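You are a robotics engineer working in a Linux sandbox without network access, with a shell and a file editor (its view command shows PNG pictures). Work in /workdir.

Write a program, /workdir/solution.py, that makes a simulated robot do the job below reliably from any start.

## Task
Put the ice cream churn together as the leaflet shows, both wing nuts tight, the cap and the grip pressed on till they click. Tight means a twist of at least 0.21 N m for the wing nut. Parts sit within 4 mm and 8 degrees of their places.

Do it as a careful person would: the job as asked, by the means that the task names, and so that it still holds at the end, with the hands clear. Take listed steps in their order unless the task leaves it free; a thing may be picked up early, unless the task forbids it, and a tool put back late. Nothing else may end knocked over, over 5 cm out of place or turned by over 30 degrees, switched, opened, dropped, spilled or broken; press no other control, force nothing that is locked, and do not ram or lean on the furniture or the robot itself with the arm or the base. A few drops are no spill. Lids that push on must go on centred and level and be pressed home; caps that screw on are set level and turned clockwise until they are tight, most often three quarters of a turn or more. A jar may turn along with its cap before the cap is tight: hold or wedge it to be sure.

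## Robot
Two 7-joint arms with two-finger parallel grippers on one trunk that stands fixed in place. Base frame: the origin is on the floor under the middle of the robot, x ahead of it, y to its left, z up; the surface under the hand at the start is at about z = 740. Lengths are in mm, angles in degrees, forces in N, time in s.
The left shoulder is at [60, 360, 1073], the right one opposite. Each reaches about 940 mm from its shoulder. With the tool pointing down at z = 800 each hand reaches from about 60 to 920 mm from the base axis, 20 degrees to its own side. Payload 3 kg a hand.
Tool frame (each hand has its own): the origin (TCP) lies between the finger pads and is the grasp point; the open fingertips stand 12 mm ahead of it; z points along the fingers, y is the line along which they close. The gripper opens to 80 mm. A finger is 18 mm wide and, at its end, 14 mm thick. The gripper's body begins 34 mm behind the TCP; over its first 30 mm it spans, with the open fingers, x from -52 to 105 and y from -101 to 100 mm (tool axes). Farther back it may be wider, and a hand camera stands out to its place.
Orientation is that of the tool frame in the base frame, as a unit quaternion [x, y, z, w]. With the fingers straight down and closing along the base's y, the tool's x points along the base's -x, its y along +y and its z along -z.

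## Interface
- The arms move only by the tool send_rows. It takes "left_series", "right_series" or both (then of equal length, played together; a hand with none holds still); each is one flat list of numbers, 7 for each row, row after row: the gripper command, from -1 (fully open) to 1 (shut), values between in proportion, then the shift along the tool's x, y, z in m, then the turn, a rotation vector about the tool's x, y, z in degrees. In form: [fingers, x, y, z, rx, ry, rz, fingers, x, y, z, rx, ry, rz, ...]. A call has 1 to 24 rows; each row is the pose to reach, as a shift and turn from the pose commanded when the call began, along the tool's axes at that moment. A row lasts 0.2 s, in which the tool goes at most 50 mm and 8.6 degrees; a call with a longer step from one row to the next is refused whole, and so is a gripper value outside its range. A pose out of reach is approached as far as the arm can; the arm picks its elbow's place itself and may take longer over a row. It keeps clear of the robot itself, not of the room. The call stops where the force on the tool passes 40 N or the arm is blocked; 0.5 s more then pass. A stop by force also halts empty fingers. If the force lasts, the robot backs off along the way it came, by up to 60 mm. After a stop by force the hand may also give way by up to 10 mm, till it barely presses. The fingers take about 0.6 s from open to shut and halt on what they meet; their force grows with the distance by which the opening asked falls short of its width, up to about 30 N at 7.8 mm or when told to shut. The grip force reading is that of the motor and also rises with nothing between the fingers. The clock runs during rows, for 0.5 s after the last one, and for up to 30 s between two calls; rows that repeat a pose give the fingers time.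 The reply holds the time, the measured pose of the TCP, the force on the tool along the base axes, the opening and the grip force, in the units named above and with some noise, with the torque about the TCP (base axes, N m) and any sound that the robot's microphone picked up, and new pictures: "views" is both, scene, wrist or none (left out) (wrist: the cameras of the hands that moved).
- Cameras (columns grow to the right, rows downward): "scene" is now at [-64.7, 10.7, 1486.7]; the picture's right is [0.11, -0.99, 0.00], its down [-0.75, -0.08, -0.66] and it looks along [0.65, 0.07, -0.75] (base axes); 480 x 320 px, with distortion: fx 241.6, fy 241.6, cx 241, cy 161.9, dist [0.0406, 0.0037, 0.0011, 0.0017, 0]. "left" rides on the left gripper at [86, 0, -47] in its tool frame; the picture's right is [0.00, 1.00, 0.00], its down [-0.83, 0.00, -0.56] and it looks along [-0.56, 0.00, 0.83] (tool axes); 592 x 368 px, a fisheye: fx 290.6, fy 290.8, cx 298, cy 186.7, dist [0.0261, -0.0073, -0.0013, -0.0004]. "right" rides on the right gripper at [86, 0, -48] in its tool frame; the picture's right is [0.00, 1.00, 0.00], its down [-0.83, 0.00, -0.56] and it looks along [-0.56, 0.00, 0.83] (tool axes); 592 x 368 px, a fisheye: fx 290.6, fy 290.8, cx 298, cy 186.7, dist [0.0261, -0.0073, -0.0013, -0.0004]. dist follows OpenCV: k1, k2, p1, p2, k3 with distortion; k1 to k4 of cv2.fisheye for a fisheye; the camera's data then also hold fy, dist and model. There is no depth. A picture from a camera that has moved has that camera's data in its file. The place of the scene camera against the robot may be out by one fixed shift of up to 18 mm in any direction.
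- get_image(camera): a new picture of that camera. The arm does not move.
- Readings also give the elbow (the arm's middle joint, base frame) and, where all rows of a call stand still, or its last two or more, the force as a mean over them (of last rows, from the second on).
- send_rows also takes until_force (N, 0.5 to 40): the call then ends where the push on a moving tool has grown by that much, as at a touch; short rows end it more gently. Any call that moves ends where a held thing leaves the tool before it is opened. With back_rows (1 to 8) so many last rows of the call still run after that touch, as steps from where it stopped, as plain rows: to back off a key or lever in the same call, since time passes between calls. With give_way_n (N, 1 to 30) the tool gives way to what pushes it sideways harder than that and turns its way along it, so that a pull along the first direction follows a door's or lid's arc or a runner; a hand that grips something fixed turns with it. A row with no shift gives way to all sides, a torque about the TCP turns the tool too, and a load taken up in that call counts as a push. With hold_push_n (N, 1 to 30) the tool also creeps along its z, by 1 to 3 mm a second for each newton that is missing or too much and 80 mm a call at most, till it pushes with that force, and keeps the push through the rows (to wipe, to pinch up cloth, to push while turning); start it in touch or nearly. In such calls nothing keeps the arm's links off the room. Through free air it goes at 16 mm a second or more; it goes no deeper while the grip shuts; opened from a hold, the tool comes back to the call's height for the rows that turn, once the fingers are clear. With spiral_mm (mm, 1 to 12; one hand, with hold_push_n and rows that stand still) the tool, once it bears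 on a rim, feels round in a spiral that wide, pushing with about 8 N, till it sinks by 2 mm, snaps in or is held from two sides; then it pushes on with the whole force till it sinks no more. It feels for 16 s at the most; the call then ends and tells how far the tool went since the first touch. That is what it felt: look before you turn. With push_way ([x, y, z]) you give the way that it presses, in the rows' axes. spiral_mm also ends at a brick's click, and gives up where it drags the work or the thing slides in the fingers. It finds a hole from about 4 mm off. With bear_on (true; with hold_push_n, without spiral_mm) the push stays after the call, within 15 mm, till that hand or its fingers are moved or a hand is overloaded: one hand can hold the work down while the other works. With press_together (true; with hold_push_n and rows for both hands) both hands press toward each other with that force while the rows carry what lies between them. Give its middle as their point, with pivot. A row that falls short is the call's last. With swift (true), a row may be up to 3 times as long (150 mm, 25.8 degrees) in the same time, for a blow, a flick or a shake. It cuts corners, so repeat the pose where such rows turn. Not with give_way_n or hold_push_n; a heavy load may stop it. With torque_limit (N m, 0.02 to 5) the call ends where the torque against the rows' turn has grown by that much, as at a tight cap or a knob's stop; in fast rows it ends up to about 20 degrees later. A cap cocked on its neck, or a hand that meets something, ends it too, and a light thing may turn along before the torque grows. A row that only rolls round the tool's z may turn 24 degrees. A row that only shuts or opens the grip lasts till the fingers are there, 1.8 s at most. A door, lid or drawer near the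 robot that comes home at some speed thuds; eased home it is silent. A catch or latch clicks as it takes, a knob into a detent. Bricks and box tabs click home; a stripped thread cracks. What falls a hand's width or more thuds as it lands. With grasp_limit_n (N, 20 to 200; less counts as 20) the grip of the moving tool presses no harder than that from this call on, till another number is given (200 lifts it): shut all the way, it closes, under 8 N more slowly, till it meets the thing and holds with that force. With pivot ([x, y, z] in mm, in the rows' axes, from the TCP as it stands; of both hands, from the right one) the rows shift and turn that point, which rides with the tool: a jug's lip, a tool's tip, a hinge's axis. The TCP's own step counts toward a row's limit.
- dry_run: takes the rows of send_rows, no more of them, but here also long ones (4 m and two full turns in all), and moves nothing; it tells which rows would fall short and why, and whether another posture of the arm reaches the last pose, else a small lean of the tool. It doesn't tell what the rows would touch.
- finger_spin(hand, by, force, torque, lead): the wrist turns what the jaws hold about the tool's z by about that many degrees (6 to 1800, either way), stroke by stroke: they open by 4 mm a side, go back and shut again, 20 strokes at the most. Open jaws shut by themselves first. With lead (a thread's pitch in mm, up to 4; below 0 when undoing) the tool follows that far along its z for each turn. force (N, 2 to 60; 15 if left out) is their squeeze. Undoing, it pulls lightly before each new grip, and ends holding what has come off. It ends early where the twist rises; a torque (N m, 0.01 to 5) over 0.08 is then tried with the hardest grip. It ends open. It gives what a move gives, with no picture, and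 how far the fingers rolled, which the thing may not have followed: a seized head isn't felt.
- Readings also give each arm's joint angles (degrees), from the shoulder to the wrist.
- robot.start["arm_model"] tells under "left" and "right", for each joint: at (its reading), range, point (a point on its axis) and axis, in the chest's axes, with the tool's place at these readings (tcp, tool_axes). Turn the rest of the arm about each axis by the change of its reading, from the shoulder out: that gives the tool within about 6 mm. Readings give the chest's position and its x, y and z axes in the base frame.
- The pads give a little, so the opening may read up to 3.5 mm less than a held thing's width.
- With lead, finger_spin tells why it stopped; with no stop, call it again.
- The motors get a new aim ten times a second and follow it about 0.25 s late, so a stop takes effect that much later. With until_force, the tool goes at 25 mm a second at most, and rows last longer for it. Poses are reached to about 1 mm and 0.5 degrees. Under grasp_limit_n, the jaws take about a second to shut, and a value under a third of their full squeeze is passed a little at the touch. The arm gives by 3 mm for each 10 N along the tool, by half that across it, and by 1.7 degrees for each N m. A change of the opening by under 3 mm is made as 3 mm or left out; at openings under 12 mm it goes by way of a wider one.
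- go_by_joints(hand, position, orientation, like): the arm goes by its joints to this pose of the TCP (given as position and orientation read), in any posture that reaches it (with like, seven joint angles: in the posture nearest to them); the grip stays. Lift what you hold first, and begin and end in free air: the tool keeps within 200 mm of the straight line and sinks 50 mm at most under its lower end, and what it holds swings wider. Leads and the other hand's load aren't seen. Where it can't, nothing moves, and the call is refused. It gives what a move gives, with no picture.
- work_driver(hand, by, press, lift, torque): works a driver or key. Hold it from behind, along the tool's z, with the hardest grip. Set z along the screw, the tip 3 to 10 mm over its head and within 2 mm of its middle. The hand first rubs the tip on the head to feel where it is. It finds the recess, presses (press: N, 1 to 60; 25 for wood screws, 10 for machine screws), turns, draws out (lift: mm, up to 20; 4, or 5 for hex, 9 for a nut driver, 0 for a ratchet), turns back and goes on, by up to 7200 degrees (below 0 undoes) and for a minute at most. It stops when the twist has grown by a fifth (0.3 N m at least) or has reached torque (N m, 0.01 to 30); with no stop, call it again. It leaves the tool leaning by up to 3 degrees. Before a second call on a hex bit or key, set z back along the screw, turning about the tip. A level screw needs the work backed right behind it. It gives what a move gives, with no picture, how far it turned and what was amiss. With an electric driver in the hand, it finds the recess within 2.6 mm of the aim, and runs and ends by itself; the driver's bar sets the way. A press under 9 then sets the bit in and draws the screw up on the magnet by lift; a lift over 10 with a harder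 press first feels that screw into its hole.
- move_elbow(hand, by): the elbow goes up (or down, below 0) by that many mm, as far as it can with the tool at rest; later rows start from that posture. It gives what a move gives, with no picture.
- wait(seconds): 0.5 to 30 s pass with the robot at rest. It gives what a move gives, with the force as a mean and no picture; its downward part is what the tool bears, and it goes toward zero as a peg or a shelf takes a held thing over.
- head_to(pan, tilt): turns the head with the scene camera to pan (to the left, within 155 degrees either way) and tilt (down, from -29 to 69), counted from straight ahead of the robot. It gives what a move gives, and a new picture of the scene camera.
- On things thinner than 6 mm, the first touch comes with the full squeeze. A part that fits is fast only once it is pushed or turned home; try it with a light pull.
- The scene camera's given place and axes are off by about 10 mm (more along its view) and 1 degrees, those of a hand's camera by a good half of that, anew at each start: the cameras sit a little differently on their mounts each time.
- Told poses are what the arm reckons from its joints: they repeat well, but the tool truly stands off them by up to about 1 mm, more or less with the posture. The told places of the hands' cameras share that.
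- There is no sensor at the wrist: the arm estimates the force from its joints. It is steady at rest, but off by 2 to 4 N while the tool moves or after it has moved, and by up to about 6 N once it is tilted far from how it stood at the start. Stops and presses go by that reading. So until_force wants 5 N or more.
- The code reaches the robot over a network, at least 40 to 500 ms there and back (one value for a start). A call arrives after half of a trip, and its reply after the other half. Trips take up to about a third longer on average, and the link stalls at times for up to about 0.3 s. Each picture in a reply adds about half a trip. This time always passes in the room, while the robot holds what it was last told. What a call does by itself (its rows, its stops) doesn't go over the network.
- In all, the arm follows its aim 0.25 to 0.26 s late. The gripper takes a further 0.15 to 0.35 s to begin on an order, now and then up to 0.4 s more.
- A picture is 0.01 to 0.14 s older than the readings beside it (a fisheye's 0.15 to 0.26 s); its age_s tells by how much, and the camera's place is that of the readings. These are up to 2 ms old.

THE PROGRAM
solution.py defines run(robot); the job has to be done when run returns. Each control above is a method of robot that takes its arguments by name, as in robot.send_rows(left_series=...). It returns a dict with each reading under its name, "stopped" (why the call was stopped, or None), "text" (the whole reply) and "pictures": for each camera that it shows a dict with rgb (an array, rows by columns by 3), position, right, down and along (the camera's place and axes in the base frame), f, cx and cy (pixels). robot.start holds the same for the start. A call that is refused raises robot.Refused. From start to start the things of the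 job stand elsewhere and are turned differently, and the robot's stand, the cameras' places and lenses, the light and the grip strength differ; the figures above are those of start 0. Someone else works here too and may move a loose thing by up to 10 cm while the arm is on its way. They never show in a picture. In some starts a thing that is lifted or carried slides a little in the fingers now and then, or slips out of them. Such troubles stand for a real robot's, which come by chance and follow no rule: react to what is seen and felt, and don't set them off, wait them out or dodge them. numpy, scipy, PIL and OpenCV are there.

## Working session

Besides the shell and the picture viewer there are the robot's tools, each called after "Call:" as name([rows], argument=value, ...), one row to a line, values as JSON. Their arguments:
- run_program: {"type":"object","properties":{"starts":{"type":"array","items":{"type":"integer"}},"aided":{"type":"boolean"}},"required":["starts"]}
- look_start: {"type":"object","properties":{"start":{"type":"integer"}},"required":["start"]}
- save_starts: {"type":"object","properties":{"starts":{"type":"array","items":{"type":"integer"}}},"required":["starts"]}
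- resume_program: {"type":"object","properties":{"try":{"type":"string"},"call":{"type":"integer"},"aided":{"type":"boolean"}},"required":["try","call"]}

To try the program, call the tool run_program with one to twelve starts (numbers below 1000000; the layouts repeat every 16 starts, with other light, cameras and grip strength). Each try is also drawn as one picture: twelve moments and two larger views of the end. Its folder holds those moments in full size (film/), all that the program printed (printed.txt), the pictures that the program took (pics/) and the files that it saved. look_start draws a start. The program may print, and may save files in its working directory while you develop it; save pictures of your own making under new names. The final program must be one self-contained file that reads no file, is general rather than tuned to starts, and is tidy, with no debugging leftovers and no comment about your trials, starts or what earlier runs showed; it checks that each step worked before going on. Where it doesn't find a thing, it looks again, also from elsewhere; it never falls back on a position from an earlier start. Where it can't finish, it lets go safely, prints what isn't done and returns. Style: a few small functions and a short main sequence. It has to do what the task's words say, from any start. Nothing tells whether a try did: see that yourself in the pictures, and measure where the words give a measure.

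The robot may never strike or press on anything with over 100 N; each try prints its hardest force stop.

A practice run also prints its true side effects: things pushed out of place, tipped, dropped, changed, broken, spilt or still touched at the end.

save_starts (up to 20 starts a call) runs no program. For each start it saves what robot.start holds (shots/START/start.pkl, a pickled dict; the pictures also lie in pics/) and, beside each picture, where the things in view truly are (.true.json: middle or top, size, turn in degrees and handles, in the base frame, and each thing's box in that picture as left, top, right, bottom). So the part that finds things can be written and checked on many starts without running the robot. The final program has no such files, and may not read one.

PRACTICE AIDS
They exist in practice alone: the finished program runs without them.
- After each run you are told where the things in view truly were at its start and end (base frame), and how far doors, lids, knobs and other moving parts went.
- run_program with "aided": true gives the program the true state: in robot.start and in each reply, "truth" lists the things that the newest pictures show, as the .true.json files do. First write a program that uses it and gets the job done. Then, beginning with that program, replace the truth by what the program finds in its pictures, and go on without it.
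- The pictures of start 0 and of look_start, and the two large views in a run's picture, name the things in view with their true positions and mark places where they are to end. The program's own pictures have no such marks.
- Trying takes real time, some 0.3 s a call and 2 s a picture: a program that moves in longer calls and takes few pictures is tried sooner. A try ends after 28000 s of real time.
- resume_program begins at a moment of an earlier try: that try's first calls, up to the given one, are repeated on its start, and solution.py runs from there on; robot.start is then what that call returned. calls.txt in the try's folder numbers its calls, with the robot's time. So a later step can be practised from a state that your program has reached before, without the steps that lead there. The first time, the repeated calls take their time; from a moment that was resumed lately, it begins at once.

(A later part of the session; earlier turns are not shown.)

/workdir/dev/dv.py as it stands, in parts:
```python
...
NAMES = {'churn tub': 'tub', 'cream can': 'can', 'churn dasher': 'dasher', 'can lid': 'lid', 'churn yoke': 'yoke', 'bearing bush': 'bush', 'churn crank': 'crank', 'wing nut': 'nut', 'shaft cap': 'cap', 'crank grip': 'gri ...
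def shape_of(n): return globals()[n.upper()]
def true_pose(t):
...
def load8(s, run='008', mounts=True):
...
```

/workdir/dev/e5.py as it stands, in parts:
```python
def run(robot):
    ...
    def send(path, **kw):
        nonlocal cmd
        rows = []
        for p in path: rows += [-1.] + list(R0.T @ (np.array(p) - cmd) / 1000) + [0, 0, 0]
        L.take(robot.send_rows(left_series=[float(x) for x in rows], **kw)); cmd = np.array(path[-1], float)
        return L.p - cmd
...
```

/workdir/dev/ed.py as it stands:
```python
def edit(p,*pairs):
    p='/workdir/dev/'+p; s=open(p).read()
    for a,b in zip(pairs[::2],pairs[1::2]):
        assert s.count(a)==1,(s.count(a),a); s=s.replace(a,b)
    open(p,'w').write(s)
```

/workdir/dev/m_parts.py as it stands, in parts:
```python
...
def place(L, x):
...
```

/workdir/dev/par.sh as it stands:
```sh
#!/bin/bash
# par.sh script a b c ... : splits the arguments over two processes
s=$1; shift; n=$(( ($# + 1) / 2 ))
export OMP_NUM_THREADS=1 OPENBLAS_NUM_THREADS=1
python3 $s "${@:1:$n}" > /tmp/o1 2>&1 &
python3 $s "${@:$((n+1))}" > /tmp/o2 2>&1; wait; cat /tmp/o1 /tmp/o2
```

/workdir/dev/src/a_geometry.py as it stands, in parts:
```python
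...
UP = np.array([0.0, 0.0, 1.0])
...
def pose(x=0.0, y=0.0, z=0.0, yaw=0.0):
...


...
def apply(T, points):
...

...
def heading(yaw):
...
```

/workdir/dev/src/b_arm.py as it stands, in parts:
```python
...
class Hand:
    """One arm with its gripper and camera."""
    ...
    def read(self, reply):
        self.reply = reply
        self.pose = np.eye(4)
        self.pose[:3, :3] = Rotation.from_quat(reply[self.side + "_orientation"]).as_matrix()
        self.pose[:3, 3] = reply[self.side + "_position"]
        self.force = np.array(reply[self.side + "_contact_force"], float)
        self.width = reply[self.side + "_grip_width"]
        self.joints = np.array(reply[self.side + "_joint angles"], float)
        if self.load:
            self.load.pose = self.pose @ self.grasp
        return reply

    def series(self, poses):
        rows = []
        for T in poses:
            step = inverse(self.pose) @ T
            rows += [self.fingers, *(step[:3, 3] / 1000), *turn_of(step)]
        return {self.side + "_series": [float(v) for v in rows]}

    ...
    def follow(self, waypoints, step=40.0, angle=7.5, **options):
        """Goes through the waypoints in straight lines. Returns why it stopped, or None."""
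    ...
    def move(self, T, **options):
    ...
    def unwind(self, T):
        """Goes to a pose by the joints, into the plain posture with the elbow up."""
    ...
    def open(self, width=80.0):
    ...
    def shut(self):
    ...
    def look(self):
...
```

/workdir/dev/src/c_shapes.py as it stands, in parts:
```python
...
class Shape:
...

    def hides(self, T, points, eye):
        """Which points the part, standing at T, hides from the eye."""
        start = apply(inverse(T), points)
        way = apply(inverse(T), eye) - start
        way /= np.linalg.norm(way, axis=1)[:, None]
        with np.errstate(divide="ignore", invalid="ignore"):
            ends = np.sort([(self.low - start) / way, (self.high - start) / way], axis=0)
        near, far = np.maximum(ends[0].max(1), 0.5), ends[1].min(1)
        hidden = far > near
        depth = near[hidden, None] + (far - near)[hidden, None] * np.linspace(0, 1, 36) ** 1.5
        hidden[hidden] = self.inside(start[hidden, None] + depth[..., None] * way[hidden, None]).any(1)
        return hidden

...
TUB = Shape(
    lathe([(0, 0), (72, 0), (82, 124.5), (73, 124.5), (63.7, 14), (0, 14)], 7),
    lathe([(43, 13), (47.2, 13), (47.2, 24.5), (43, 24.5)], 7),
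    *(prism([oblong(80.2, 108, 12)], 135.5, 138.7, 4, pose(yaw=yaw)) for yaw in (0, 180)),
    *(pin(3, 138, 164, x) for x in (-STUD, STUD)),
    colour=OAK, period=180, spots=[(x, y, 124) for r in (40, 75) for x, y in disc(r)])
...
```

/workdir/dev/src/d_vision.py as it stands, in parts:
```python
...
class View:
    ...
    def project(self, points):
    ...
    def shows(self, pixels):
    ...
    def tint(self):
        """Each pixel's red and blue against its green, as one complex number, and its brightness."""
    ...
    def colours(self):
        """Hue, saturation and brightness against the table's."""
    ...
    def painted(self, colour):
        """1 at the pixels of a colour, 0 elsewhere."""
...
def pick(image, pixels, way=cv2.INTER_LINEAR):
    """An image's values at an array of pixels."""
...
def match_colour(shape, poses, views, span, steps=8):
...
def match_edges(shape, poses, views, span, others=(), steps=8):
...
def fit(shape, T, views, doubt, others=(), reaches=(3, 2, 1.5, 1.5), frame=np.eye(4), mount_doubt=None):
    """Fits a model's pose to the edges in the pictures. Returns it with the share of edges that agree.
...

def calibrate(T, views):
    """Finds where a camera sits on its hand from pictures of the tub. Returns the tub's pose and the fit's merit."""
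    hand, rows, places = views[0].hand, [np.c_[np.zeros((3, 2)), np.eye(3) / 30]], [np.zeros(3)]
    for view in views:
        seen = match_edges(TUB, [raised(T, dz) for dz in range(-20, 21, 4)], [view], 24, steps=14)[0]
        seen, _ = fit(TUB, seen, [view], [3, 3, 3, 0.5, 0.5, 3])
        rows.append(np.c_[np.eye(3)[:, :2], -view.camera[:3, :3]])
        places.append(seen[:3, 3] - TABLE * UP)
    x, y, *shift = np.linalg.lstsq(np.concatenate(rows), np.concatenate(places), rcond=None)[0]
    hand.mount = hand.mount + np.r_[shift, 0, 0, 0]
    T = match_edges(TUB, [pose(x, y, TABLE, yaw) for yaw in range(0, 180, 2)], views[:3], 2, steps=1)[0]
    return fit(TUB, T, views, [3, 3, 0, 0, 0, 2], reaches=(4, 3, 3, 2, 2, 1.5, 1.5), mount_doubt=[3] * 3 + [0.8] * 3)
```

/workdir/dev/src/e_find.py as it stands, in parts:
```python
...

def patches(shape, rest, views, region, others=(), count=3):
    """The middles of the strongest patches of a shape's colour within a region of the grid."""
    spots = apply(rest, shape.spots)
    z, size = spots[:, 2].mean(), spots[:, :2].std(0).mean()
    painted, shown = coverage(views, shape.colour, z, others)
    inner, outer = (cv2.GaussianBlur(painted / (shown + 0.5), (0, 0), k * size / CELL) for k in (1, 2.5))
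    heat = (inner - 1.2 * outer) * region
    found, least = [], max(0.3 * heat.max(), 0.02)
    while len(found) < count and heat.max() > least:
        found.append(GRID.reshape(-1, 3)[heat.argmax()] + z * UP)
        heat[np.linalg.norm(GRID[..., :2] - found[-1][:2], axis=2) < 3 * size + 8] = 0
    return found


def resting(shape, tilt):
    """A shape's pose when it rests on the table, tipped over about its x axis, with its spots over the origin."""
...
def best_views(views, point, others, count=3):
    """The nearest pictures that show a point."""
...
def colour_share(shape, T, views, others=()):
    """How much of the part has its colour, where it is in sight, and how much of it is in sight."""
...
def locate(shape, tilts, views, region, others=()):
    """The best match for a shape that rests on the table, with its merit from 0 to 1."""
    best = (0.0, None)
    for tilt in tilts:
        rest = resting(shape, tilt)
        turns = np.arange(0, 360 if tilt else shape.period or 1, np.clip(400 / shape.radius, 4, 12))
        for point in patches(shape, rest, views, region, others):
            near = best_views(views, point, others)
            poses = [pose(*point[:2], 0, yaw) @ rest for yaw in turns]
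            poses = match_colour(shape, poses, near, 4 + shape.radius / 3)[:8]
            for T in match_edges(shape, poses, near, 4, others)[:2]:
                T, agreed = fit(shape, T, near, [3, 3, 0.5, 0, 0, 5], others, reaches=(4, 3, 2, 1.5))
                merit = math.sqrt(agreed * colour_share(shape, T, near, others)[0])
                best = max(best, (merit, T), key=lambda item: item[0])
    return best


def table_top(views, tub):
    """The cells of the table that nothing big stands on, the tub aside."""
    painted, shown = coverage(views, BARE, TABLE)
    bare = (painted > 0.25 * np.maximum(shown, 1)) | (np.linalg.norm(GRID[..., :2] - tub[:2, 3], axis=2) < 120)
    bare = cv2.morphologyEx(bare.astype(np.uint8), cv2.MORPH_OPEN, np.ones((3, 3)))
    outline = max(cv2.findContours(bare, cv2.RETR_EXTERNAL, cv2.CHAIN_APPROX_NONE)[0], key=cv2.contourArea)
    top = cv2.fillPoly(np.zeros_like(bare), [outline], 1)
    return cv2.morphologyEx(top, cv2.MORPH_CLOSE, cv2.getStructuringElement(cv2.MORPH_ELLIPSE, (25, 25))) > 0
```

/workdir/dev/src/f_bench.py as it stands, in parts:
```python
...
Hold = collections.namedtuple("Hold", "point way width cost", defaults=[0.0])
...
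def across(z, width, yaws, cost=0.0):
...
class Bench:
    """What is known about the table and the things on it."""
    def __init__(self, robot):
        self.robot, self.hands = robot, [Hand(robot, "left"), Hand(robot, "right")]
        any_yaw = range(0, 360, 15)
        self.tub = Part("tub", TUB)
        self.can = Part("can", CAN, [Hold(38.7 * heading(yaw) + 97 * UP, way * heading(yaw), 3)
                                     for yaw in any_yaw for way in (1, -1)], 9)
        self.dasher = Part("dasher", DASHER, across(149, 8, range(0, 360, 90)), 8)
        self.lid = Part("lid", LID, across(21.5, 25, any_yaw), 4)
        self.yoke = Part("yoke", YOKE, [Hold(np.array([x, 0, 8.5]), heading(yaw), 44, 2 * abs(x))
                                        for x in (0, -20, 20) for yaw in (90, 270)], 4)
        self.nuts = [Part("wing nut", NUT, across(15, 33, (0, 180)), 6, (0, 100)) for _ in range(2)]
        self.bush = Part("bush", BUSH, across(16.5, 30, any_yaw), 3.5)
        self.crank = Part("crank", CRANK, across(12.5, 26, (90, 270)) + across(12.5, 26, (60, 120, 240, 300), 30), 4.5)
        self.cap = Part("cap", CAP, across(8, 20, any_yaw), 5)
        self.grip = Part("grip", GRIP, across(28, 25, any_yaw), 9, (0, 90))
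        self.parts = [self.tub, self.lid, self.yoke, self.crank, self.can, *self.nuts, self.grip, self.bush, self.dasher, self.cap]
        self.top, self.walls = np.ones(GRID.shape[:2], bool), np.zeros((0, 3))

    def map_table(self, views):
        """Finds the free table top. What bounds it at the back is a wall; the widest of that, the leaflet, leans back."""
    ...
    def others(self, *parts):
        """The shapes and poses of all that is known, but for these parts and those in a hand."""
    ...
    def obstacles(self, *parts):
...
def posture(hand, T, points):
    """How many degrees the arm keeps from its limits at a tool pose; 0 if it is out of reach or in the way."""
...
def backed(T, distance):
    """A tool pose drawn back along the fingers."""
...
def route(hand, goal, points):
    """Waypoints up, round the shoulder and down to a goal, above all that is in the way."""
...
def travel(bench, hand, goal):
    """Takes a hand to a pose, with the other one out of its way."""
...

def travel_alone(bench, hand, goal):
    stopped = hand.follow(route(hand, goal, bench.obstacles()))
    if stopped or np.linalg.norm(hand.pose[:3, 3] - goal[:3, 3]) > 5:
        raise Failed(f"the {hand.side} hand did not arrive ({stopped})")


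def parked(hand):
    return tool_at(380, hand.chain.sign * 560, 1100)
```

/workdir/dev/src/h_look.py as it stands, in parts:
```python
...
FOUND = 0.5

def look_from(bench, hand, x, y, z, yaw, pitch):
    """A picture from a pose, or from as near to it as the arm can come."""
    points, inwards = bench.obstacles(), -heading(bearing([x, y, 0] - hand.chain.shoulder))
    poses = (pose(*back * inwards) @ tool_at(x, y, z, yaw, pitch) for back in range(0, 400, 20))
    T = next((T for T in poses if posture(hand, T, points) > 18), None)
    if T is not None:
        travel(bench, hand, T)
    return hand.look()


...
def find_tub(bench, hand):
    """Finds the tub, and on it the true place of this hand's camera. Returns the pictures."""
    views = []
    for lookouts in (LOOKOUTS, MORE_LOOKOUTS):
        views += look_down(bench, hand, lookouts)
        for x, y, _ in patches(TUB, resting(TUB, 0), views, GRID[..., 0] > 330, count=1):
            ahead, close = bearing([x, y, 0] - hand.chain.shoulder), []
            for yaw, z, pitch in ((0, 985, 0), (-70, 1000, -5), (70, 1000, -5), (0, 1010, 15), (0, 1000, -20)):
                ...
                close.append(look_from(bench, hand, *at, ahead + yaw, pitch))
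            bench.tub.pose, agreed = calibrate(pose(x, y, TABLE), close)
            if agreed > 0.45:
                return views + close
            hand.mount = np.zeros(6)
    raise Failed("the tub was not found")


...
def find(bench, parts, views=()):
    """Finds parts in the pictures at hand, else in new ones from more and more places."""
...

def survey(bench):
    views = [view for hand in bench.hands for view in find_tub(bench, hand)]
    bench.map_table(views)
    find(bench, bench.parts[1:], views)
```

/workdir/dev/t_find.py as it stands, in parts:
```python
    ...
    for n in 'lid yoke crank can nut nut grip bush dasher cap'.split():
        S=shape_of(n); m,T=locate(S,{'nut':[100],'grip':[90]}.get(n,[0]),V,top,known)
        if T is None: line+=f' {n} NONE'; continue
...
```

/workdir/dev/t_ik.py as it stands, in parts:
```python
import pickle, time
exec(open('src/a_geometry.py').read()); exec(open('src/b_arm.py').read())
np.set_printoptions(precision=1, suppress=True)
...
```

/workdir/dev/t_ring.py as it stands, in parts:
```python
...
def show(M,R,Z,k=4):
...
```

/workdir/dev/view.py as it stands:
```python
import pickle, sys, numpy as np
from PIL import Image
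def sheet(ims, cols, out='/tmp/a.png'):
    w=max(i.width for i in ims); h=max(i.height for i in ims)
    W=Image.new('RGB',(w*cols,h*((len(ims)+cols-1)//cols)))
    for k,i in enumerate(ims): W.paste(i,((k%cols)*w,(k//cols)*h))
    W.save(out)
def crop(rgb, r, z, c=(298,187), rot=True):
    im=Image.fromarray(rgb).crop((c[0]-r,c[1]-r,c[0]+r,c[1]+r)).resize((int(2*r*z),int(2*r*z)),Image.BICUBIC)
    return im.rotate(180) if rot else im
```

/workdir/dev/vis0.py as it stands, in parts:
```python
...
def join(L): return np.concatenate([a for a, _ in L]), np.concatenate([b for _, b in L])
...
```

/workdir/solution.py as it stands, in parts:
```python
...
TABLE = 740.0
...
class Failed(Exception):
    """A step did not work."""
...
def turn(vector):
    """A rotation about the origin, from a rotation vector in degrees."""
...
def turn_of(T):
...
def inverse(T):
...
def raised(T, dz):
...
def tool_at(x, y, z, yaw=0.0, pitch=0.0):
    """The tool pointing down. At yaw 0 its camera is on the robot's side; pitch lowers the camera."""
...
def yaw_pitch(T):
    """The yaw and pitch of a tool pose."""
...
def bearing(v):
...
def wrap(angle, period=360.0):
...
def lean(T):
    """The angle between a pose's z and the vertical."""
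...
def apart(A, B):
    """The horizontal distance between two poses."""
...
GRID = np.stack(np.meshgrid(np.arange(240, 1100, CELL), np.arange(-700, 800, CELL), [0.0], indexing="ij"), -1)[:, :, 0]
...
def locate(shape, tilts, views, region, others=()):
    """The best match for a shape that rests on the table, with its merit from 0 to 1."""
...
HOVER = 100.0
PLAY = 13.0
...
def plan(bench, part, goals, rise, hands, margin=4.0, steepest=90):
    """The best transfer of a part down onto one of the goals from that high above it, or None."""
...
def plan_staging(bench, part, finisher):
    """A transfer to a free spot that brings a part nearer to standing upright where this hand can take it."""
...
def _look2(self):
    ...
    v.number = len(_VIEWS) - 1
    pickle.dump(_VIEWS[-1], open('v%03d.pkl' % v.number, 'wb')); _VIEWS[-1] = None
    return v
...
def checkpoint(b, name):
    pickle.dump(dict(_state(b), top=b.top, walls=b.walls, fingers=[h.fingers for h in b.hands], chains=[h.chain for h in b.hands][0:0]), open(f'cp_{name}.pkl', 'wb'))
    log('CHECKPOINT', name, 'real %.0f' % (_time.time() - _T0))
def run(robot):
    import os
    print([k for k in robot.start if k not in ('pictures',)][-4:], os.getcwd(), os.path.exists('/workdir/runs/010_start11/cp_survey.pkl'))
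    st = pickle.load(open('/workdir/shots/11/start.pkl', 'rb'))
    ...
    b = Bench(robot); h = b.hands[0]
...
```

View /tmp/a.png

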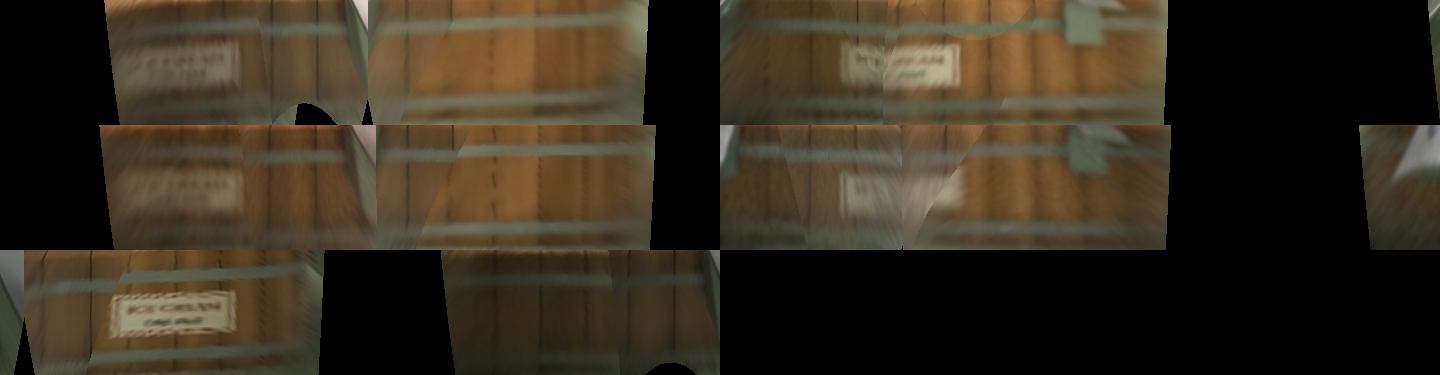

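```bash
cd /workdir/dev; python3 - <<'EOF'
from ed import edit
edit('src/e_find.py','''def table_top(views, tub):''','''def label_shown(tub, views):
    """Above 0 if the pictures show the pale label on the tub's -y side, below 0 if they show oak there."""
    angles, score = np.array([-52, -46, -40, -18, -9, 0, 9, 18, 40, 46, 52]), 0.0
    wall = apply(tub, [[77 * heading(a - 90) + z * UP for z in (50, 60, 70)] for a in angles])
    for view in views:
        facing = -tub[:3, 1] @ (view.eye - wall[5, 1]) / np.linalg.norm(view.eye - wall[5, 1])
        if facing > 0.1 and view.shows(view.project(wall)).all():
            red = pick(view.tint()[0].real, view.project(wall)).mean(1)
            score += facing ** 2 * np.clip(np.median(red[abs(angles) > 30]) - np.median(red[3:8]) - 0.08, -0.08, 0.08)
    return score


def table_top(views, tub):''')
EOF
cat > t_label.py <<'EOF'
from dv import *
for s in range(12):
    o,H,over,cal=load8(s); T=[true_pose(t) for t in o['truth'] if t['name']=='churn tub'][0]
    print(s,len(over),'%.4f %.4f'%(label_shown(T,over),label_shown(T@pose(yaw=180),over)),end=' | ')
EOF
python3 t_label.py; echo; ./par.sh t_find.py 0 1 2 3 4 5 6 7 8 9 10 11
```

```text
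0 4 -0.0016 -0.0517 | 1 4 0.0027 0.0000 | 2 4 0.0239 -0.0289 | 3 4 0.0185 0.0000 | 4 4 0.0047 0.0000 | 5 4 0.0000 0.0000 | 6 4 0.0011 0.0000 | 7 4 0.0007 -0.0505 | 8 4 0.0383 -0.0040 | 9 4 0.0075 -0.0529 | 10 4 0.0056 0.0000 | 11 4 0.0371 -0.0115 | 
0 lid 2.4/0(0.84) yoke 2.0/-0(0.90) crank 1.0/1(0.79) can 2.3/0(0.77) nut 2.1/0(0.85) nut 1.0/-2(0.65) grip 1.4/1(0.81) bush 2.2/0(0.77) dasher 4.0/1(0.74) cap 2.3/0(0.70) t6
1 lid 1.4/0(0.87) yoke 1.7/-0(0.90) crank 1.9/-0(0.81) can 1.7/0(0.80) nut 1.3/1(0.75) nut 1.3/1(0.73) grip 1.9/-1(0.82) bush 2.1/0(0.78) dasher 2.1/-0(0.80) cap 2.4/0(0.69) t5
2 lid 1.2/0(0.84) yoke 1.2/0(0.93) crank 1.8/0(0.75) can 1.4/0(0.71) nut 1.1/-1(0.80) nut 1.3/1(0.80) grip 0.9/-1(0.86) bush 0.7/0(0.79) dasher 328.3/39(0.43) cap 1.7/0(0.73) t6
3 lid 0.9/0(0.82) yoke 1.1/-0(0.92) crank 0.4/0(0.83) can 1.8/0(0.79) nut 1.4/1(0.83) nut 2.7/-3(0.80) grip 0.6/-0(0.86) bush 0.7/0(0.89) dasher 548.6/24(0.42) cap 0.5/0(0.73) t5
4 lid 1.0/0(0.81) yoke 1.5/-0(0.88) crank 1.8/1(0.72) can 3.0/0(0.64) nut 3.8/13(0.54) nut 5.2/49(0.45) grip 0.5/3(0.78) bush 0.1/0(0.80) dasher 2.7/0(0.66) cap 1.4/0(0.70) t6
5 lid 0.8/0(0.81) yoke 3.0/-0(0.91) crank 3.2/0(0.77) can 3.2/0(0.77) nut 1.6/-1(0.86) nut 1.5/-1(0.84) grip 2.7/0(0.86) bush 2.0/0(0.92) dasher 6.2/0(0.76) cap 2.1/0(0.80) t7
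6 lid 1.5/0(0.67) yoke 1.6/-0(0.90) crank 0.9/-0(0.81) can 1.5/0(0.63) nut 1.7/-1(0.85) nut 2.0/-1(0.82) grip 1.9/1(0.79) bush 1.3/0(0.86) dasher 3.5/-0(0.75) cap 1.3/0(0.80) t6
7 lid 2.5/0(0.83) yoke 1.7/-0(0.95) crank 1.2/-0(0.74) can 1.5/0(0.78) nut 0.5/-1(0.88) nut 1.0/1(0.88) grip 0.9/-2(0.80) bush 1.5/0(0.90) dasher 0.9/1(0.74) cap 0.8/0(0.85) t5
8 lid 1.5/0(0.83) yoke 0.8/0(0.91) crank 0.2/0(0.80) can 0.2/0(0.69) nut 2.1/-2(0.83) nut 1.4/-2(0.71) grip 1.3/0(0.82) bush 0.4/0(0.81) dasher 3.3/-0(0.59) cap 0.4/0(0.83) t5
9 lid 1.3/0(0.79) yoke 1.4/-0(0.93) crank 1.5/-0(0.84) can 2.3/0(0.75) nut 0.5/1(0.87) nut 0.8/-0(0.87) grip 0.3/1(0.86) bush 1.2/0(0.78) dasher 1.0/-0(0.65) cap 1.2/0(0.80) t6
10 lid 1.6/0(0.69) yoke 2.0/-0(0.79) crank 0.5/0(0.70) can 1.4/0(0.66) nut 0.9/1(0.74) nut 1.0/-0(0.70) grip 1.4/-0(0.65) bush 1.1/0(0.83) dasher 2.7/-1(0.73) cap 0.6/0(0.72) t5
11 lid 1.2/0(0.76) yoke 0.3/0(0.91) crank 0.8/0(0.84) can 2.5/0(0.74) nut 0.9/-0(0.82) nut 0.2/1(0.73) grip 1.0/-0(0.92) bush 0.5/0(0.84) dasher 2.0/1(0.70) cap 0.6/0(0.90) t6
```

```bash
cd /workdir/dev; cat > t_miss.py <<'EOF'
from dv import *
ims=[]
for s,n in ((2,'dasher'),(3,'dasher'),(8,'dasher'),(4,'nut')):
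    o,H,over,cal=load8(s); tr=[(NAMES[t['name']],true_pose(t)) for t in o['truth'] if t['name'] in NAMES]
    T=[T for k,T in tr if k==n][0]; S=shape_of(n); others=[(shape_of(k),U) for k,U in tr if k in('tub','can')]
    near=best_views(over+cal,apply(T,S.spots).mean(0),others,2)
    print(s,T[:2,3],colour_share(S,T,near,others),[p.round().tolist() for p in patches(S,resting(S,0),over+cal,table_top(over+cal,others[0][1]),others)])
    for v in near:
        c=v.project(apply(T,S.spots)).mean(0).astype(int); r=40; sl=np.s_[max(c[1]-r,0):c[1]+r,max(c[0]-r,0):c[0]+r]
        ims+=[Image.fromarray(v.rgb[sl]).resize((280,280),Image.BICUBIC),Image.fromarray((v.painted(S.colour)[sl]*255).astype(np.uint8)).convert('RGB').resize((280,280))]
        print(np.median(pick(v.colours(),v.project(apply(T,S.spots))),axis=0))
    if len(near)<2: ims+=ims[-2:]
sheet(ims,4)
EOF
python3 t_miss.py
```

```text
2 [760. 243.] (0.9062197970360825, 1.0) [[836.0, -60.0, 778.0], [828.0, -144.0, 778.0], [712.0, 328.0, 778.0]]
[40.62  0.11  0.18]
[38.31  0.1   0.21]
3 [795. 524.] (0.8380517074742269, 1.0) [[964.0, 20.0, 778.0], [960.0, -64.0, 778.0], [1096.0, -488.0, 778.0]]
[40.43  0.12  0.09]
[45.92  0.13  0.18]
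8 [361. 236.] (0.4764703714622642, 0.5416666666666666) [[800.0, 8.0, 778.0], [804.0, -76.0, 778.0], [392.0, 316.0, 778.0]]
[14.18  0.08  0.  ]
[ 5.15  0.08 -0.07]
4 [ 780.   -362.99] (0.6557429387019231, 0.96875) [[764.0, -356.0, 748.0], [608.0, -352.0, 748.0], [976.0, -680.0, 748.0]]
[-61.82   0.52  -0.34]
[-54.33   0.17  -0.24]
```

View /tmp/a.png

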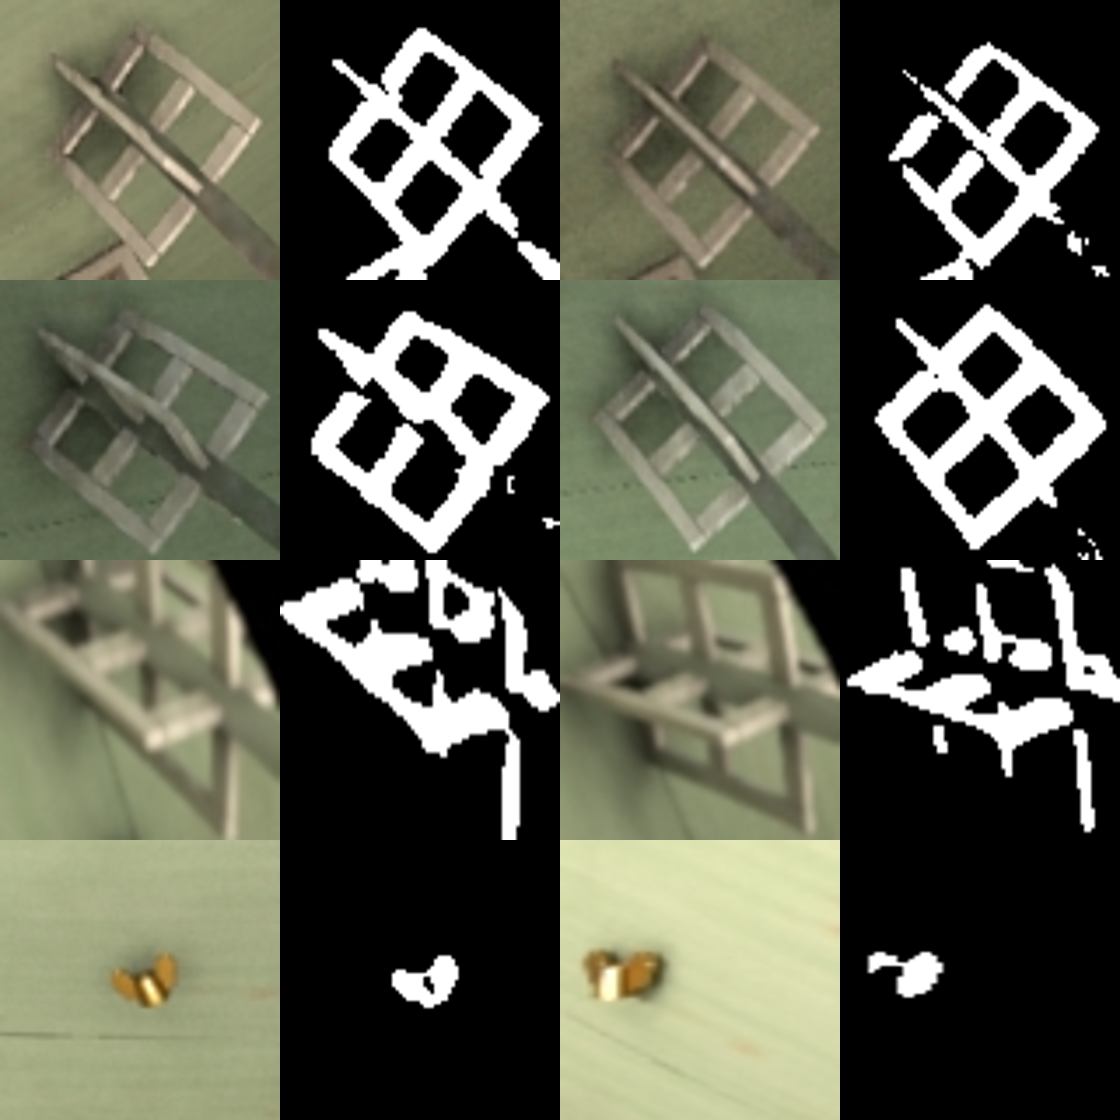

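```bash
cd /workdir/dev; python3 - <<'EOF'
from ed import edit
edit('src/e_find.py','region, others=(), count=3):','region, others=(), count=8):','max(0.3 * heat.max(), 0.02)','max(0.12 * heat.max(), 0.015)',
'''    best = (0.0, None)
    for tilt in tilts:
        rest = resting(shape, tilt)
        turns = np.arange(0, 360 if tilt else shape.period or 1, np.clip(400 / shape.radius, 4, 12))
        for point in patches(shape, rest, views, region, others):
            near = best_views(views, point, others)
            poses = [pose(*point[:2], 0, yaw) @ rest for yaw in turns]
            poses = match_colour(shape, poses, near, 4 + shape.radius / 3)[:8]
            for T in match_edges(shape, poses, near, 4, others)[:2]:
                T, agreed = fit(shape, T, near, [3, 3, 0.5, 0, 0, 5], others, reaches=(4, 3, 2, 1.5))
                merit = math.sqrt(agreed * colour_share(shape, T, near, others)[0])
                best = max(best, (merit, T), key=lambda item: item[0])
    return best
''','''    best = (0.0, None)
    for point in patches(shape, resting(shape, tilts[0]), views, region, others):
        near = best_views(views, point, others)
        for tilt in tilts:
            turns = np.arange(0, 360 if tilt else shape.period or 1, np.clip(400 / shape.radius, 4, 12))
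            poses = [pose(*point[:2], 0, yaw) @ resting(shape, tilt) for yaw in turns]
            poses = match_colour(shape, poses, near, 6 + shape.radius / 3)[:10]
            for T in match_edges(shape, poses, near, 4, others)[:3]:
                T, agreed = fit(shape, T, near, [3, 3, 0.5, 0, 0, 5], others, reaches=(4, 3, 2, 1.5))
                merit = math.sqrt(agreed * colour_share(shape, T, near, others)[0])
                best = max(best, (merit, T), key=lambda item: item[0])
        if best[0] > 0.7:
            break
    return best
''')
edit('t_find.py',"{'nut':[100],'grip':[90]}","{'nut':[100,0],'grip':[90,0]}")
EOF
./par.sh t_find.py 0 1 2 3 4 5 6 7 8 9 10 11 | sed 's/lid.*can/can/'
```

```text
0 can 2.5/0(0.77) nut 2.0/-1(0.85) nut 1.3/-2(0.66) grip 1.4/1(0.81) bush 2.2/0(0.77) dasher 4.0/1(0.74) cap 2.3/0(0.70) t6
1 can 1.7/0(0.80) nut 1.3/1(0.75) nut 1.3/0(0.73) grip 1.9/-1(0.82) bush 2.1/0(0.78) dasher 2.1/-0(0.80) cap 2.4/0(0.70) t5
2 can 1.4/0(0.71) nut 1.1/-1(0.80) nut 1.1/-2(0.81) grip 0.9/-1(0.85) bush 0.7/0(0.78) dasher 1.3/0(0.72) cap 1.7/0(0.73) t7
3 can 1.8/0(0.79) nut 2.8/-1(0.80) nut 1.4/1(0.84) grip 0.6/0(0.85) bush 0.7/0(0.89) dasher 1.3/1(0.82) cap 0.5/0(0.72) t7
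4 can 3.0/0(0.64) nut 7.7/29(0.54) nut 9.9/84(0.48) grip 0.5/3(0.78) bush 0.1/0(0.81) dasher 2.2/0(0.67) cap 1.4/0(0.70) t15
5 can 3.2/0(0.77) nut 1.4/-1(0.84) nut 1.6/-1(0.87) grip 2.7/0(0.86) bush 2.0/0(0.92) dasher 6.2/0(0.76) cap 2.1/0(0.80) t5
6 can 1.5/0(0.63) nut 1.7/-2(0.85) nut 2.0/-1(0.81) grip 1.9/1(0.79) bush 1.3/0(0.86) dasher 3.5/-0(0.75) cap 1.3/0(0.80) t6
7 can 1.6/0(0.78) nut 0.5/0(0.88) nut 1.0/1(0.88) grip 0.8/-2(0.80) bush 1.5/0(0.90) dasher 0.9/1(0.75) cap 0.8/0(0.85) t4
8 can 0.2/0(0.69) nut 1.5/-3(0.71) nut 2.1/-2(0.83) grip 1.3/0(0.82) bush 0.4/0(0.80) dasher 3.4/-0(0.59) cap 0.4/0(0.82) t8
9 can 2.4/0(0.75) nut 0.8/-0(0.87) nut 0.5/1(0.87) grip 0.3/1(0.85) bush 1.2/0(0.78) dasher 1.1/0(0.65) cap 1.2/0(0.80) t8
10 can 1.4/0(0.66) nut 0.9/1(0.74) nut 1.0/-1(0.70) grip 4.2/12(0.66) bush 1.1/0(0.83) dasher 2.7/-1(0.74) cap 0.6/0(0.70) t5
11 can 2.5/0(0.74) nut 0.3/1(0.73) nut 0.9/-0(0.82) grip 1.0/-0(0.93) bush 0.5/0(0.84) dasher 2.0/1(0.71) cap 0.6/0(0.90) t5
```

```bash
cd /workdir/dev; cat > t_miss.py <<'EOF'
from dv import *
for s in (4,0,10,11):
    o,H,over,cal=load8(s); tr=[(NAMES[t['name']],true_pose(t)) for t in o['truth'] if t['name'] in NAMES]
    for n in ('nut','grip'):
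      for T in [T for k,T in tr if k==n]:
        S=shape_of(n); others=[(shape_of(k),U) for k,U in tr if k in('tub','can')]
        near=best_views(over+cal,apply(T,S.spots).mean(0),others,3)
        T=match_edges(S,[T],near,4)[0]; T,a=fit(S,T,near,[2,2,1,0,0,3])
        c=np.concatenate([pick(v.colours(),v.project(apply(T,S.spots))) for v in near]); c=c[c[:,1]>.15]
        print(s,n,'%.2f'%a,np.percentile(c[:,0],[3,15,50,85,97]).round(),np.percentile(c[:,1],[3,50,97]))
EOF
python3 t_miss.py
```

```text
4 nut 0.68 [-68. -66. -63. -52. -40.] [0.17 0.47 0.85]
4 nut 0.64 [-67. -64. -59. -43.  81.] [0.16 0.38 0.8 ]
4 grip 0.52 [-43. -41. -37. -32. -29.] [0.22 0.32 0.41]
0 nut 0.75 [-70. -67. -63. -59. -55.] [0.32 0.66 1.11]
0 nut 0.48 [-70. -68. -63. -59. -51.] [0.27 0.61 0.93]
0 grip 0.66 [-42. -40. -36. -32. -28.] [0.24 0.33 0.4 ]
10 nut 0.59 [-72. -68. -64. -58. -53.] [0.25 0.63 0.89]
10 nut 0.62 [-75. -69. -64. -59. -51.] [0.2  0.49 0.89]
10 grip 0.41 [-43. -41. -37. -34. -31.] [0.22 0.35 0.41]
11 nut 0.58 [-70. -68. -64. -60. -58.] [0.3  0.7  0.89]
11 nut 0.66 [-71. -68. -63. -61. -58.] [0.45 0.74 0.98]
11 grip 0.87 [-40. -38. -36. -33. -31.] [0.29 0.39 0.44]
```

```bash
cd /workdir/dev; wc -l ../runs/011_start11/calls.txt; tail -3 ../runs/011_start11/calls.txt; python3 - <<'EOF'
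from ed import edit
edit('src/c_shapes.py','''    def hides(self, T, points, eye):''','''    def aligned(self, T, like):
        """The pose that looks just as T does and is turned the least from another."""
        R = T[:3, :3].T @ like[:3, :3]
        angle = bearing([R[0, 0] + R[1, 1], R[1, 0] - R[0, 1]])
        return T @ pose(yaw=angle - (wrap(angle, self.period) if self.period else 0))

    def hides(self, T, points, eye):''')
edit('src/f_bench.py','''def travel_alone(bench, hand, goal):
    stopped = hand.follow(route(hand, goal, bench.obstacles()))
    if stopped or np.linalg.norm(hand.pose[:3, 3] - goal[:3, 3]) > 5:
        raise Failed(f"the {hand.side} hand did not arrive ({stopped})")
''','''def travel_alone(bench, hand, goal):
    for _ in range(2):
        stopped = hand.follow(route(hand, goal, bench.obstacles()))
        if stopped:
            break
        if np.linalg.norm(hand.pose[:3, 3] - goal[:3, 3]) < 5 and hand.joints[5] > 0:
            return
        hand.move(raised(hand.pose, 1100 - hand.pose[2, 3]))
        hand.unwind(parked(hand))
    raise Failed(f"the {hand.side} hand did not arrive ({stopped})")
''',
'across(21.5, 25, any_yaw), 4)','across(21.5, 26, any_yaw), 4)','across(16.5, 30, any_yaw), 3.5)','across(16.5, 32, any_yaw), 3.5)',
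'across(12.5, 26, (90, 270)) + across(12.5, 26, (60, 120, 240, 300), 30), 4.5)','across(14, 26, (90, 270)) + across(14, 26, (60, 120, 240, 300), 30), 5)',
'across(15, 33, (0, 180)), 6, (0, 100))','across(15, 33, (0, 180)), 6, (100, 0))','across(28, 25, any_yaw), 9, (0, 90))','across(28, 25, any_yaw), 9, (90, 0))',
'Hold(38.7 * heading(yaw)','Hold(38.5 * heading(yaw)')
edit('src/h_look.py','''            bench.tub.pose, agreed = calibrate(pose(x, y, TABLE), close)
            if agreed > 0.45:
                return views + close
            hand.mount = np.zeros(6)
''','''            T = match_colour(TUB, [pose(x, y, TABLE)], close, 48, 12)[0]
            for _ in range(2):
                T, agreed = calibrate(T, close)
                if agreed > 0.52:
                    bench.tub.pose = T
                    return views + close
                hand.mount = np.zeros(6)
''','''def survey(bench):
    views = [view for hand in bench.hands for view in find_tub(bench, hand)]
    bench.map_table(views)
    find(bench, bench.parts[1:], views)
''','''def find_label(bench, views):
    """Turns the tub's frame so that its label is on the -y side, as in the leaflet."""
    sides = sorted([bench.tub.pose, bench.tub.pose @ pose(yaw=180)], key=lambda T: -T[0, 1])
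    for hand in sorted(bench.hands, key=lambda hand: hand.chain.shoulder @ sides[0][:3, 1]):
        if np.ptp([label_shown(T, views) for T in sides]) < 0.004:
            x, y, _ = apply(sides[0], [0, -120, 0])
            views = [*views, look_from(bench, hand, x, y, 980, bearing(sides[0][:3, 1]), 0)]
    bench.tub.pose = max(sides, key=lambda T: label_shown(T, views))


def survey(bench):
    views = [view for hand in bench.hands for view in find_tub(bench, hand)]
    bench.map_table(views)
    find(bench, bench.parts[1:], views)
    find_label(bench, views)
''')
EOF
cat > src/i_handle.py <<'EOF'


# ---------------------------------------------------------------- taking and setting down

def find_again(bench, part, view):
    """Measures a resting part in a close picture. Returns whether it is still where it was thought to be."""
    before = part.pose
    around = np.linalg.norm(GRID[..., :2] - apply(before, part.shape.middle)[:2], axis=2) < 140
    merit, T = locate(part.shape, part.tilts, [view], around & bench.top, bench.others(part))
    if merit < FOUND:
        find(bench, [part])
        return False
    part.pose = part.shape.aligned(T, before)
    return apart(part.pose, before) < 8 and np.linalg.norm(turn_of(inverse(before) @ part.pose)) < 8


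def approach(bench, part, transfer):
    """Brings the open fingers round a part, measuring it on the way. Returns whether it stayed for that."""
    hand, tool = transfer.hand, transfer.tool
    hand.fingers = 1 - (transfer.width + PLAY) / 40
    travel(bench, hand, backed(part.pose @ tool, HOVER))
    views = [hand.look()]
    if not find_again(bench, part, views[0]):
        return False
    for distance in (45, 0):
        stopped = hand.move(backed(part.pose @ tool, distance), until_force=10)
        views.append(hand.look())
        T, _ = fit(part.shape, part.pose, views, [2, 2, 1, 0, 0, 2], bench.others(part))
        if stopped or agreement(part.shape, T, views[-1:], bench.others(part)) < 0.2:
            hand.move(backed(hand.pose, HOVER - distance))
            return False
        part.pose = part.shape.aligned(T, part.pose)
    return True


def take(bench, part, transfer):
    """Grasps a part and lifts it. Returns whether that worked."""
    hand = transfer.hand
    if not approach(bench, part, transfer):
        return False
    x, _, z = (inverse(part.pose @ transfer.tool) @ hand.pose)[:3, 3]
    hand.shut()
    if not -4.5 < hand.width - transfer.width < 3 or hand.width < 1.5:
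        hand.open(transfer.width + PLAY)
        hand.move(backed(hand.pose, HOVER))
        return False
    hand.hold(part, pose(-x, 0, -z) @ inverse(transfer.tool))
    hand.move(raised(hand.pose, 15), step=5)
    measure_load(hand, hand.look())
    return True


def measure_load(hand, view):
    """Measures how the held part sits in the fingers."""
    part = hand.load
    T, agreed = fit(part.shape, part.pose, [view], [0.3, 0.5, 0.2, 0.5, 1, 1], frame=hand.pose)
    hand.hold(part, inverse(hand.pose) @ part.shape.aligned(T, part.pose))
    return agreed


def carry_pose(hand, T):
    """The tool pose that puts the held part at T."""
    return T @ inverse(hand.grasp)


def descend(hand, T, step=1.0, force=6.0):
    """Lowers the held part to a pose, or until it touches. Returns how far above that pose it ends."""
    hand.move(carry_pose(hand, T), step=step, angle=2, until_force=force)
    return hand.load.pose[2, 3] - T[2, 3]


def let_go(hand, rise=40.0):
    """Opens the fingers a little and draws the hand back."""
    hand.hold(None, None)
    hand.open(min(hand.width + PLAY, 80))
    hand.move(backed(hand.pose, rise))


def set_down(bench, hand, goal):
    """Puts the held part on the table."""
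    part = hand.load
    travel(bench, hand, carry_pose(hand, raised(goal, 60)))
    measure_load(hand, hand.look())
    goal = raised(goal, TABLE - apply(goal, part.shape.points)[:, 2].min())
    hand.move(carry_pose(hand, raised(goal, 6)), until_force=10)
    descend(hand, raised(goal, -1.5), 0.6, 5)
    let_go(hand, HOVER)
    tilt = min(part.tilts, key=lambda tilt: abs(tilt - lean(goal)))
    part.pose = goal if tilt else pose(*goal[:2, 3], TABLE, bearing(goal[:3, 0]))


def finisher(bench, T):
    """The hand that best reaches down to a place."""
    def comfort(hand):
        return posture(hand, tool_at(*T[:2, 3], 930, bearing(T[:3, 3] - hand.chain.shoulder)), bench.walls)
    return max(bench.hands, key=comfort)


def fetch(bench, part, seats, rise, steepest=90):
    """Gets a part into a hand, held so that it can go onto one of the seats. Returns that transfer."""
    for _ in range(10):
        transfer = plan(bench, part, seats, rise, bench.hands, 1.0, steepest) if lean(part.pose) < 30 else None
        if transfer:
            if take(bench, part, transfer):
                return transfer
            continue
        transfer = plan_staging(bench, part, finisher(bench, seats[0]))
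        if not transfer:
            raise Failed(f"the {part.name} is out of reach")
        if take(bench, part, transfer):
            set_down(bench, transfer.hand, transfer.goal)
    raise Failed(f"the {part.name} could not be taken")
EOF
python3 - <<'EOF'
from ed import edit
edit('src/b_arm.py','''    def series(self, poses):''','''    def hold(self, part, grasp):
        """Notes what is in the fingers, and its pose in the tool frame."""
        self.load, self.grasp = part, grasp
        if part:
            part.pose = self.pose @ grasp

    def series(self, poses):''')
edit('src/d_vision.py','''def calibrate(T, views):''','''def agreement(shape, T, views, others=()):
    """The share of a model's edges that the pictures show where it stands."""
    return fit(shape, T, views, [0.3] * 3 + [0] * 3, others, reaches=(1.5,))[1]


def calibrate(T, views):''')
EOF
cat > z_log.py <<'EOF'


# ---- DEV ONLY
import pickle, time as _time, sys as _sys, functools, traceback
np.set_printoptions(precision=1, suppress=True, linewidth=200)
_LOG = open('log.txt', 'w'); _NV = [0]; _T0 = _time.time(); _B = []; _CALLS = [0]; _LAST = [None]
def _fmt(x):
    if isinstance(x, (float, np.floating)): return '%.2f' % x
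    if isinstance(x, np.ndarray) and x.shape == (4, 4): return '<%.1f %.1f %.1f y%.1f l%.1f>' % (*x[:3, 3], bearing(x[:3, 0]), lean(x))
    if isinstance(x, Part): return x.name
    if isinstance(x, Hand): return x.side
    if isinstance(x, Transfer): return 'Tr(%s yp%s w%.0f goal%s)' % (x.hand.side, np.round(yaw_pitch(x.goal @ x.tool)), x.width, _fmt(x.goal))
    if isinstance(x, tuple): return '(' + ' '.join(map(_fmt, x)) + ')'
    return str(x)
def log(*a):
    t = max([h.reply['time_s'] for h in _B[0].hands]) if _B else 0
    print('%.0f #%d' % (t, _CALLS[0]), *map(_fmt, a), file=_LOG, flush=True)
class _Proxy:
    def __init__(s, robot): s._r = robot; s.start = robot.start; s.Refused = robot.Refused
    def __getattr__(s, n):
        f = getattr(s._r, n)
        def g(**k):
            r = f(**k); _CALLS[0] += 1; _LAST[0] = r
            extra = [l for l in r['text'].split('\n') if l and not l.startswith(('left_', 'right_', 'time_s', 'chest', 'head ', 'pictures', 'views'))]
            if r.get('stopped') or extra:
                side = 'left' if 'left_series' in k or k.get('hand') == 'left' else 'right'
                log('   >', n, r.get('stopped'), '|'.join(extra)[:260], 'F', np.array(r.get(side + '_contact_force', 0)), 'z', r.get(side + '_position', [0] * 3)[2])
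            return r
        return g
def _state(b): return dict(parts=[(p.pose, p.fitted) for p in b.parts], mount=[h.mount for h in b.hands], tint=[h.table_tint for h in b.hands])
_look = Hand.look
def _look2(self):
    v = _look(self); pic = dict(self.reply['pictures'][self.side]); pic['rgb'] = cv2.imencode('.png', pic['rgb'])[1]
    d = dict(pic=pic, pose=self.pose, width=self.width, side=self.side, t=self.reply['time_s'], by=_sys._getframe(1).f_code.co_name,
             load=_B[0].parts.index(self.load) if self.load else None, state=_state(_B[0]), truth=self.reply.get('truth'))
    v.number = _NV[0]; _NV[0] += 1
    pickle.dump(d, open('v%03d.pkl' % v.number, 'wb'))
    if d['by'] != 'look_from': log('  view', v.number, d['by'])
    return v
Hand.look = _look2
_binit = Bench.__init__
def _binit2(self, robot): _binit(self, _Proxy(robot)); _B[:] = [self]
Bench.__init__ = _binit2
def checkpoint(b, name):
    pickle.dump(dict(_state(b), top=b.top, walls=b.walls, fingers=[h.fingers for h in b.hands], calls=_CALLS[0],
                     loads=[(b.parts.index(h.load), h.grasp) if h.load else None for h in b.hands]), open(f'cp_{name}.pkl', 'wb'))
    log('CHECKPOINT', name, 'real %.0f' % (_time.time() - _T0))
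def restore(robot, path):
    b = Bench(robot); c = pickle.load(open('/workdir/runs/' + path + '.pkl', 'rb'))
    for p, (T, f) in zip(b.parts, c['parts']): p.pose, p.fitted = T, f
    for h, m, t, f, l in zip(b.hands, c['mount'], c['tint'], c['fingers'], c['loads']):
        h.mount, h.table_tint, h.fingers = m, t, f
        if l: h.hold(b.parts[l[0]], l[1])
    b.top, b.walls, _CALLS[0] = c['top'], c['walls'], c['calls']
    return b
def trace(name, show=lambda a, k, r: ()):
    f = globals()[name]
    @functools.wraps(f)
    def g(*a, **k):
        try: r = f(*a, **k)
        except Failed as e: log(name, 'FAILED', e); raise
        log(name, *[x for x in a if isinstance(x, (Part, Hand))], '->', r, *show(a, k, r)); return r
    globals()[name] = g
def _g(h): return np.r_[h.grasp[:3, 3], turn_of(h.grasp @ turn([0, 180, 0]))].round(2).tolist() if h.load else None
for _n, _s in dict(plan=None, find_again=lambda a, k, r: (a[1].pose,), approach=lambda a, k, r: (a[1].pose,), take=lambda a, k, r: ('w', a[2].hand.width),
                   measure_load=lambda a, k, r: (_g(a[0]),), descend=lambda a, k, r: (a[0].force,), agreement=None, set_down=None, find=None).items():
    if _n in globals(): trace(_n, *([_s] if _s else []))
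EOF
cat > src/j_job.py <<'EOF'


# ---------------------------------------------------------------- assembling

ANY_YAW = range(0, 360, 30)


def sight(bench, hand, host, seat, heights, doubt=(2, 2, 1, 0, 0, 1)):
    """Lowers the held part by stages over its seat on a host, and measures the host on the way."""
    views = []
    for height in heights:
        T = carry_pose(hand, raised(level(host.pose @ seat), height))
        if views:
            hand.move(T, until_force=10)
        else:
            travel(bench, hand, T)
        views.append(hand.look())
        if len(views) == 1:
            measure_load(hand, views[0])
            host.pose = match_edges(host.shape, [host.pose], views, 4, bench.others(host))[0]
        T, agreed = fit(host.shape, host.pose, views, doubt, bench.others(host))
        host.pose = host.shape.aligned(T, host.pose)
    return agreed


def level(T):
    return pose(*T[:3, 3], bearing(T[:3, 0]))


def bring(bench, part, host, x, z, yaws, heights, early=0.0, steepest=90):
    """Fetches a part and holds it just over its seat on a host. Returns the hand and that seat."""
    seats = [level(host.pose @ pose(x, 0, z + early, yaw)) for yaw in yaws]
    transfer = fetch(bench, part, seats, heights[0], steepest)
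    seat = pose(x, 0, z, bearing(transfer.goal[:3, 0]) - bearing(host.pose[:3, 0]))
    sight(bench, transfer.hand, host, seat, heights)
    return transfer.hand, level(host.pose @ seat)
EOF
cat > e9.py <<'EOF'
trace('sight', lambda a, k, r: (a[2].pose,))
def lower(hand, seat, entry, end=-1.5):
    if entry > 14:
        if descend(hand, raised(seat, entry - 6)) > 2: return False
        descend(hand, raised(seat, max(end, 0) + 4), 3)
    return descend(hand, raised(seat, end))
def run(robot):
    b = Bench(robot); survey(b); checkpoint(b, 'survey')
    for p in b.parts: log(p.name, p.pose)
    try:
        h, seat = bring(b, b.can, b.tub, 0, 14, ANY_YAW, (170, 90, 16)); lower(h, seat, 11); let_go(h, 100); h.look(); checkpoint(b, 'can')
        h, seat = bring(b, b.dasher, b.can, 0, 4, bearing(b.tub.pose[:3, 0]) - bearing(b.can.pose[:3, 0]) + np.arange(0, 360, 90), (160, 130, 105)); lower(h, seat, 101); let_go(h, 60); h.look(); checkpoint(b, 'dasher')
        h, seat = bring(b, b.lid, b.dasher, 0, 95, ANY_YAW, (130, 100, 77), 10); lower(h, seat, 65, 8); let_go(h, 90); b.lid.pose = seat; h.look(); checkpoint(b, 'lid')
        h, seat = bring(b, b.yoke, b.tub, 0, 139, (0, 180), (100, 55, 29)); lower(h, seat, 25); let_go(h, 90); h.look(); checkpoint(b, 'yoke')
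    except Failed as e: print(e)
EOF
cat src/*.py z_log.py e9.py > ../solution.py
```

```text
51 ../runs/011_start11/calls.txt
49 125.1 s send_rows
50 126.0 s send_rows
51 130.7 s go_by_joints
```

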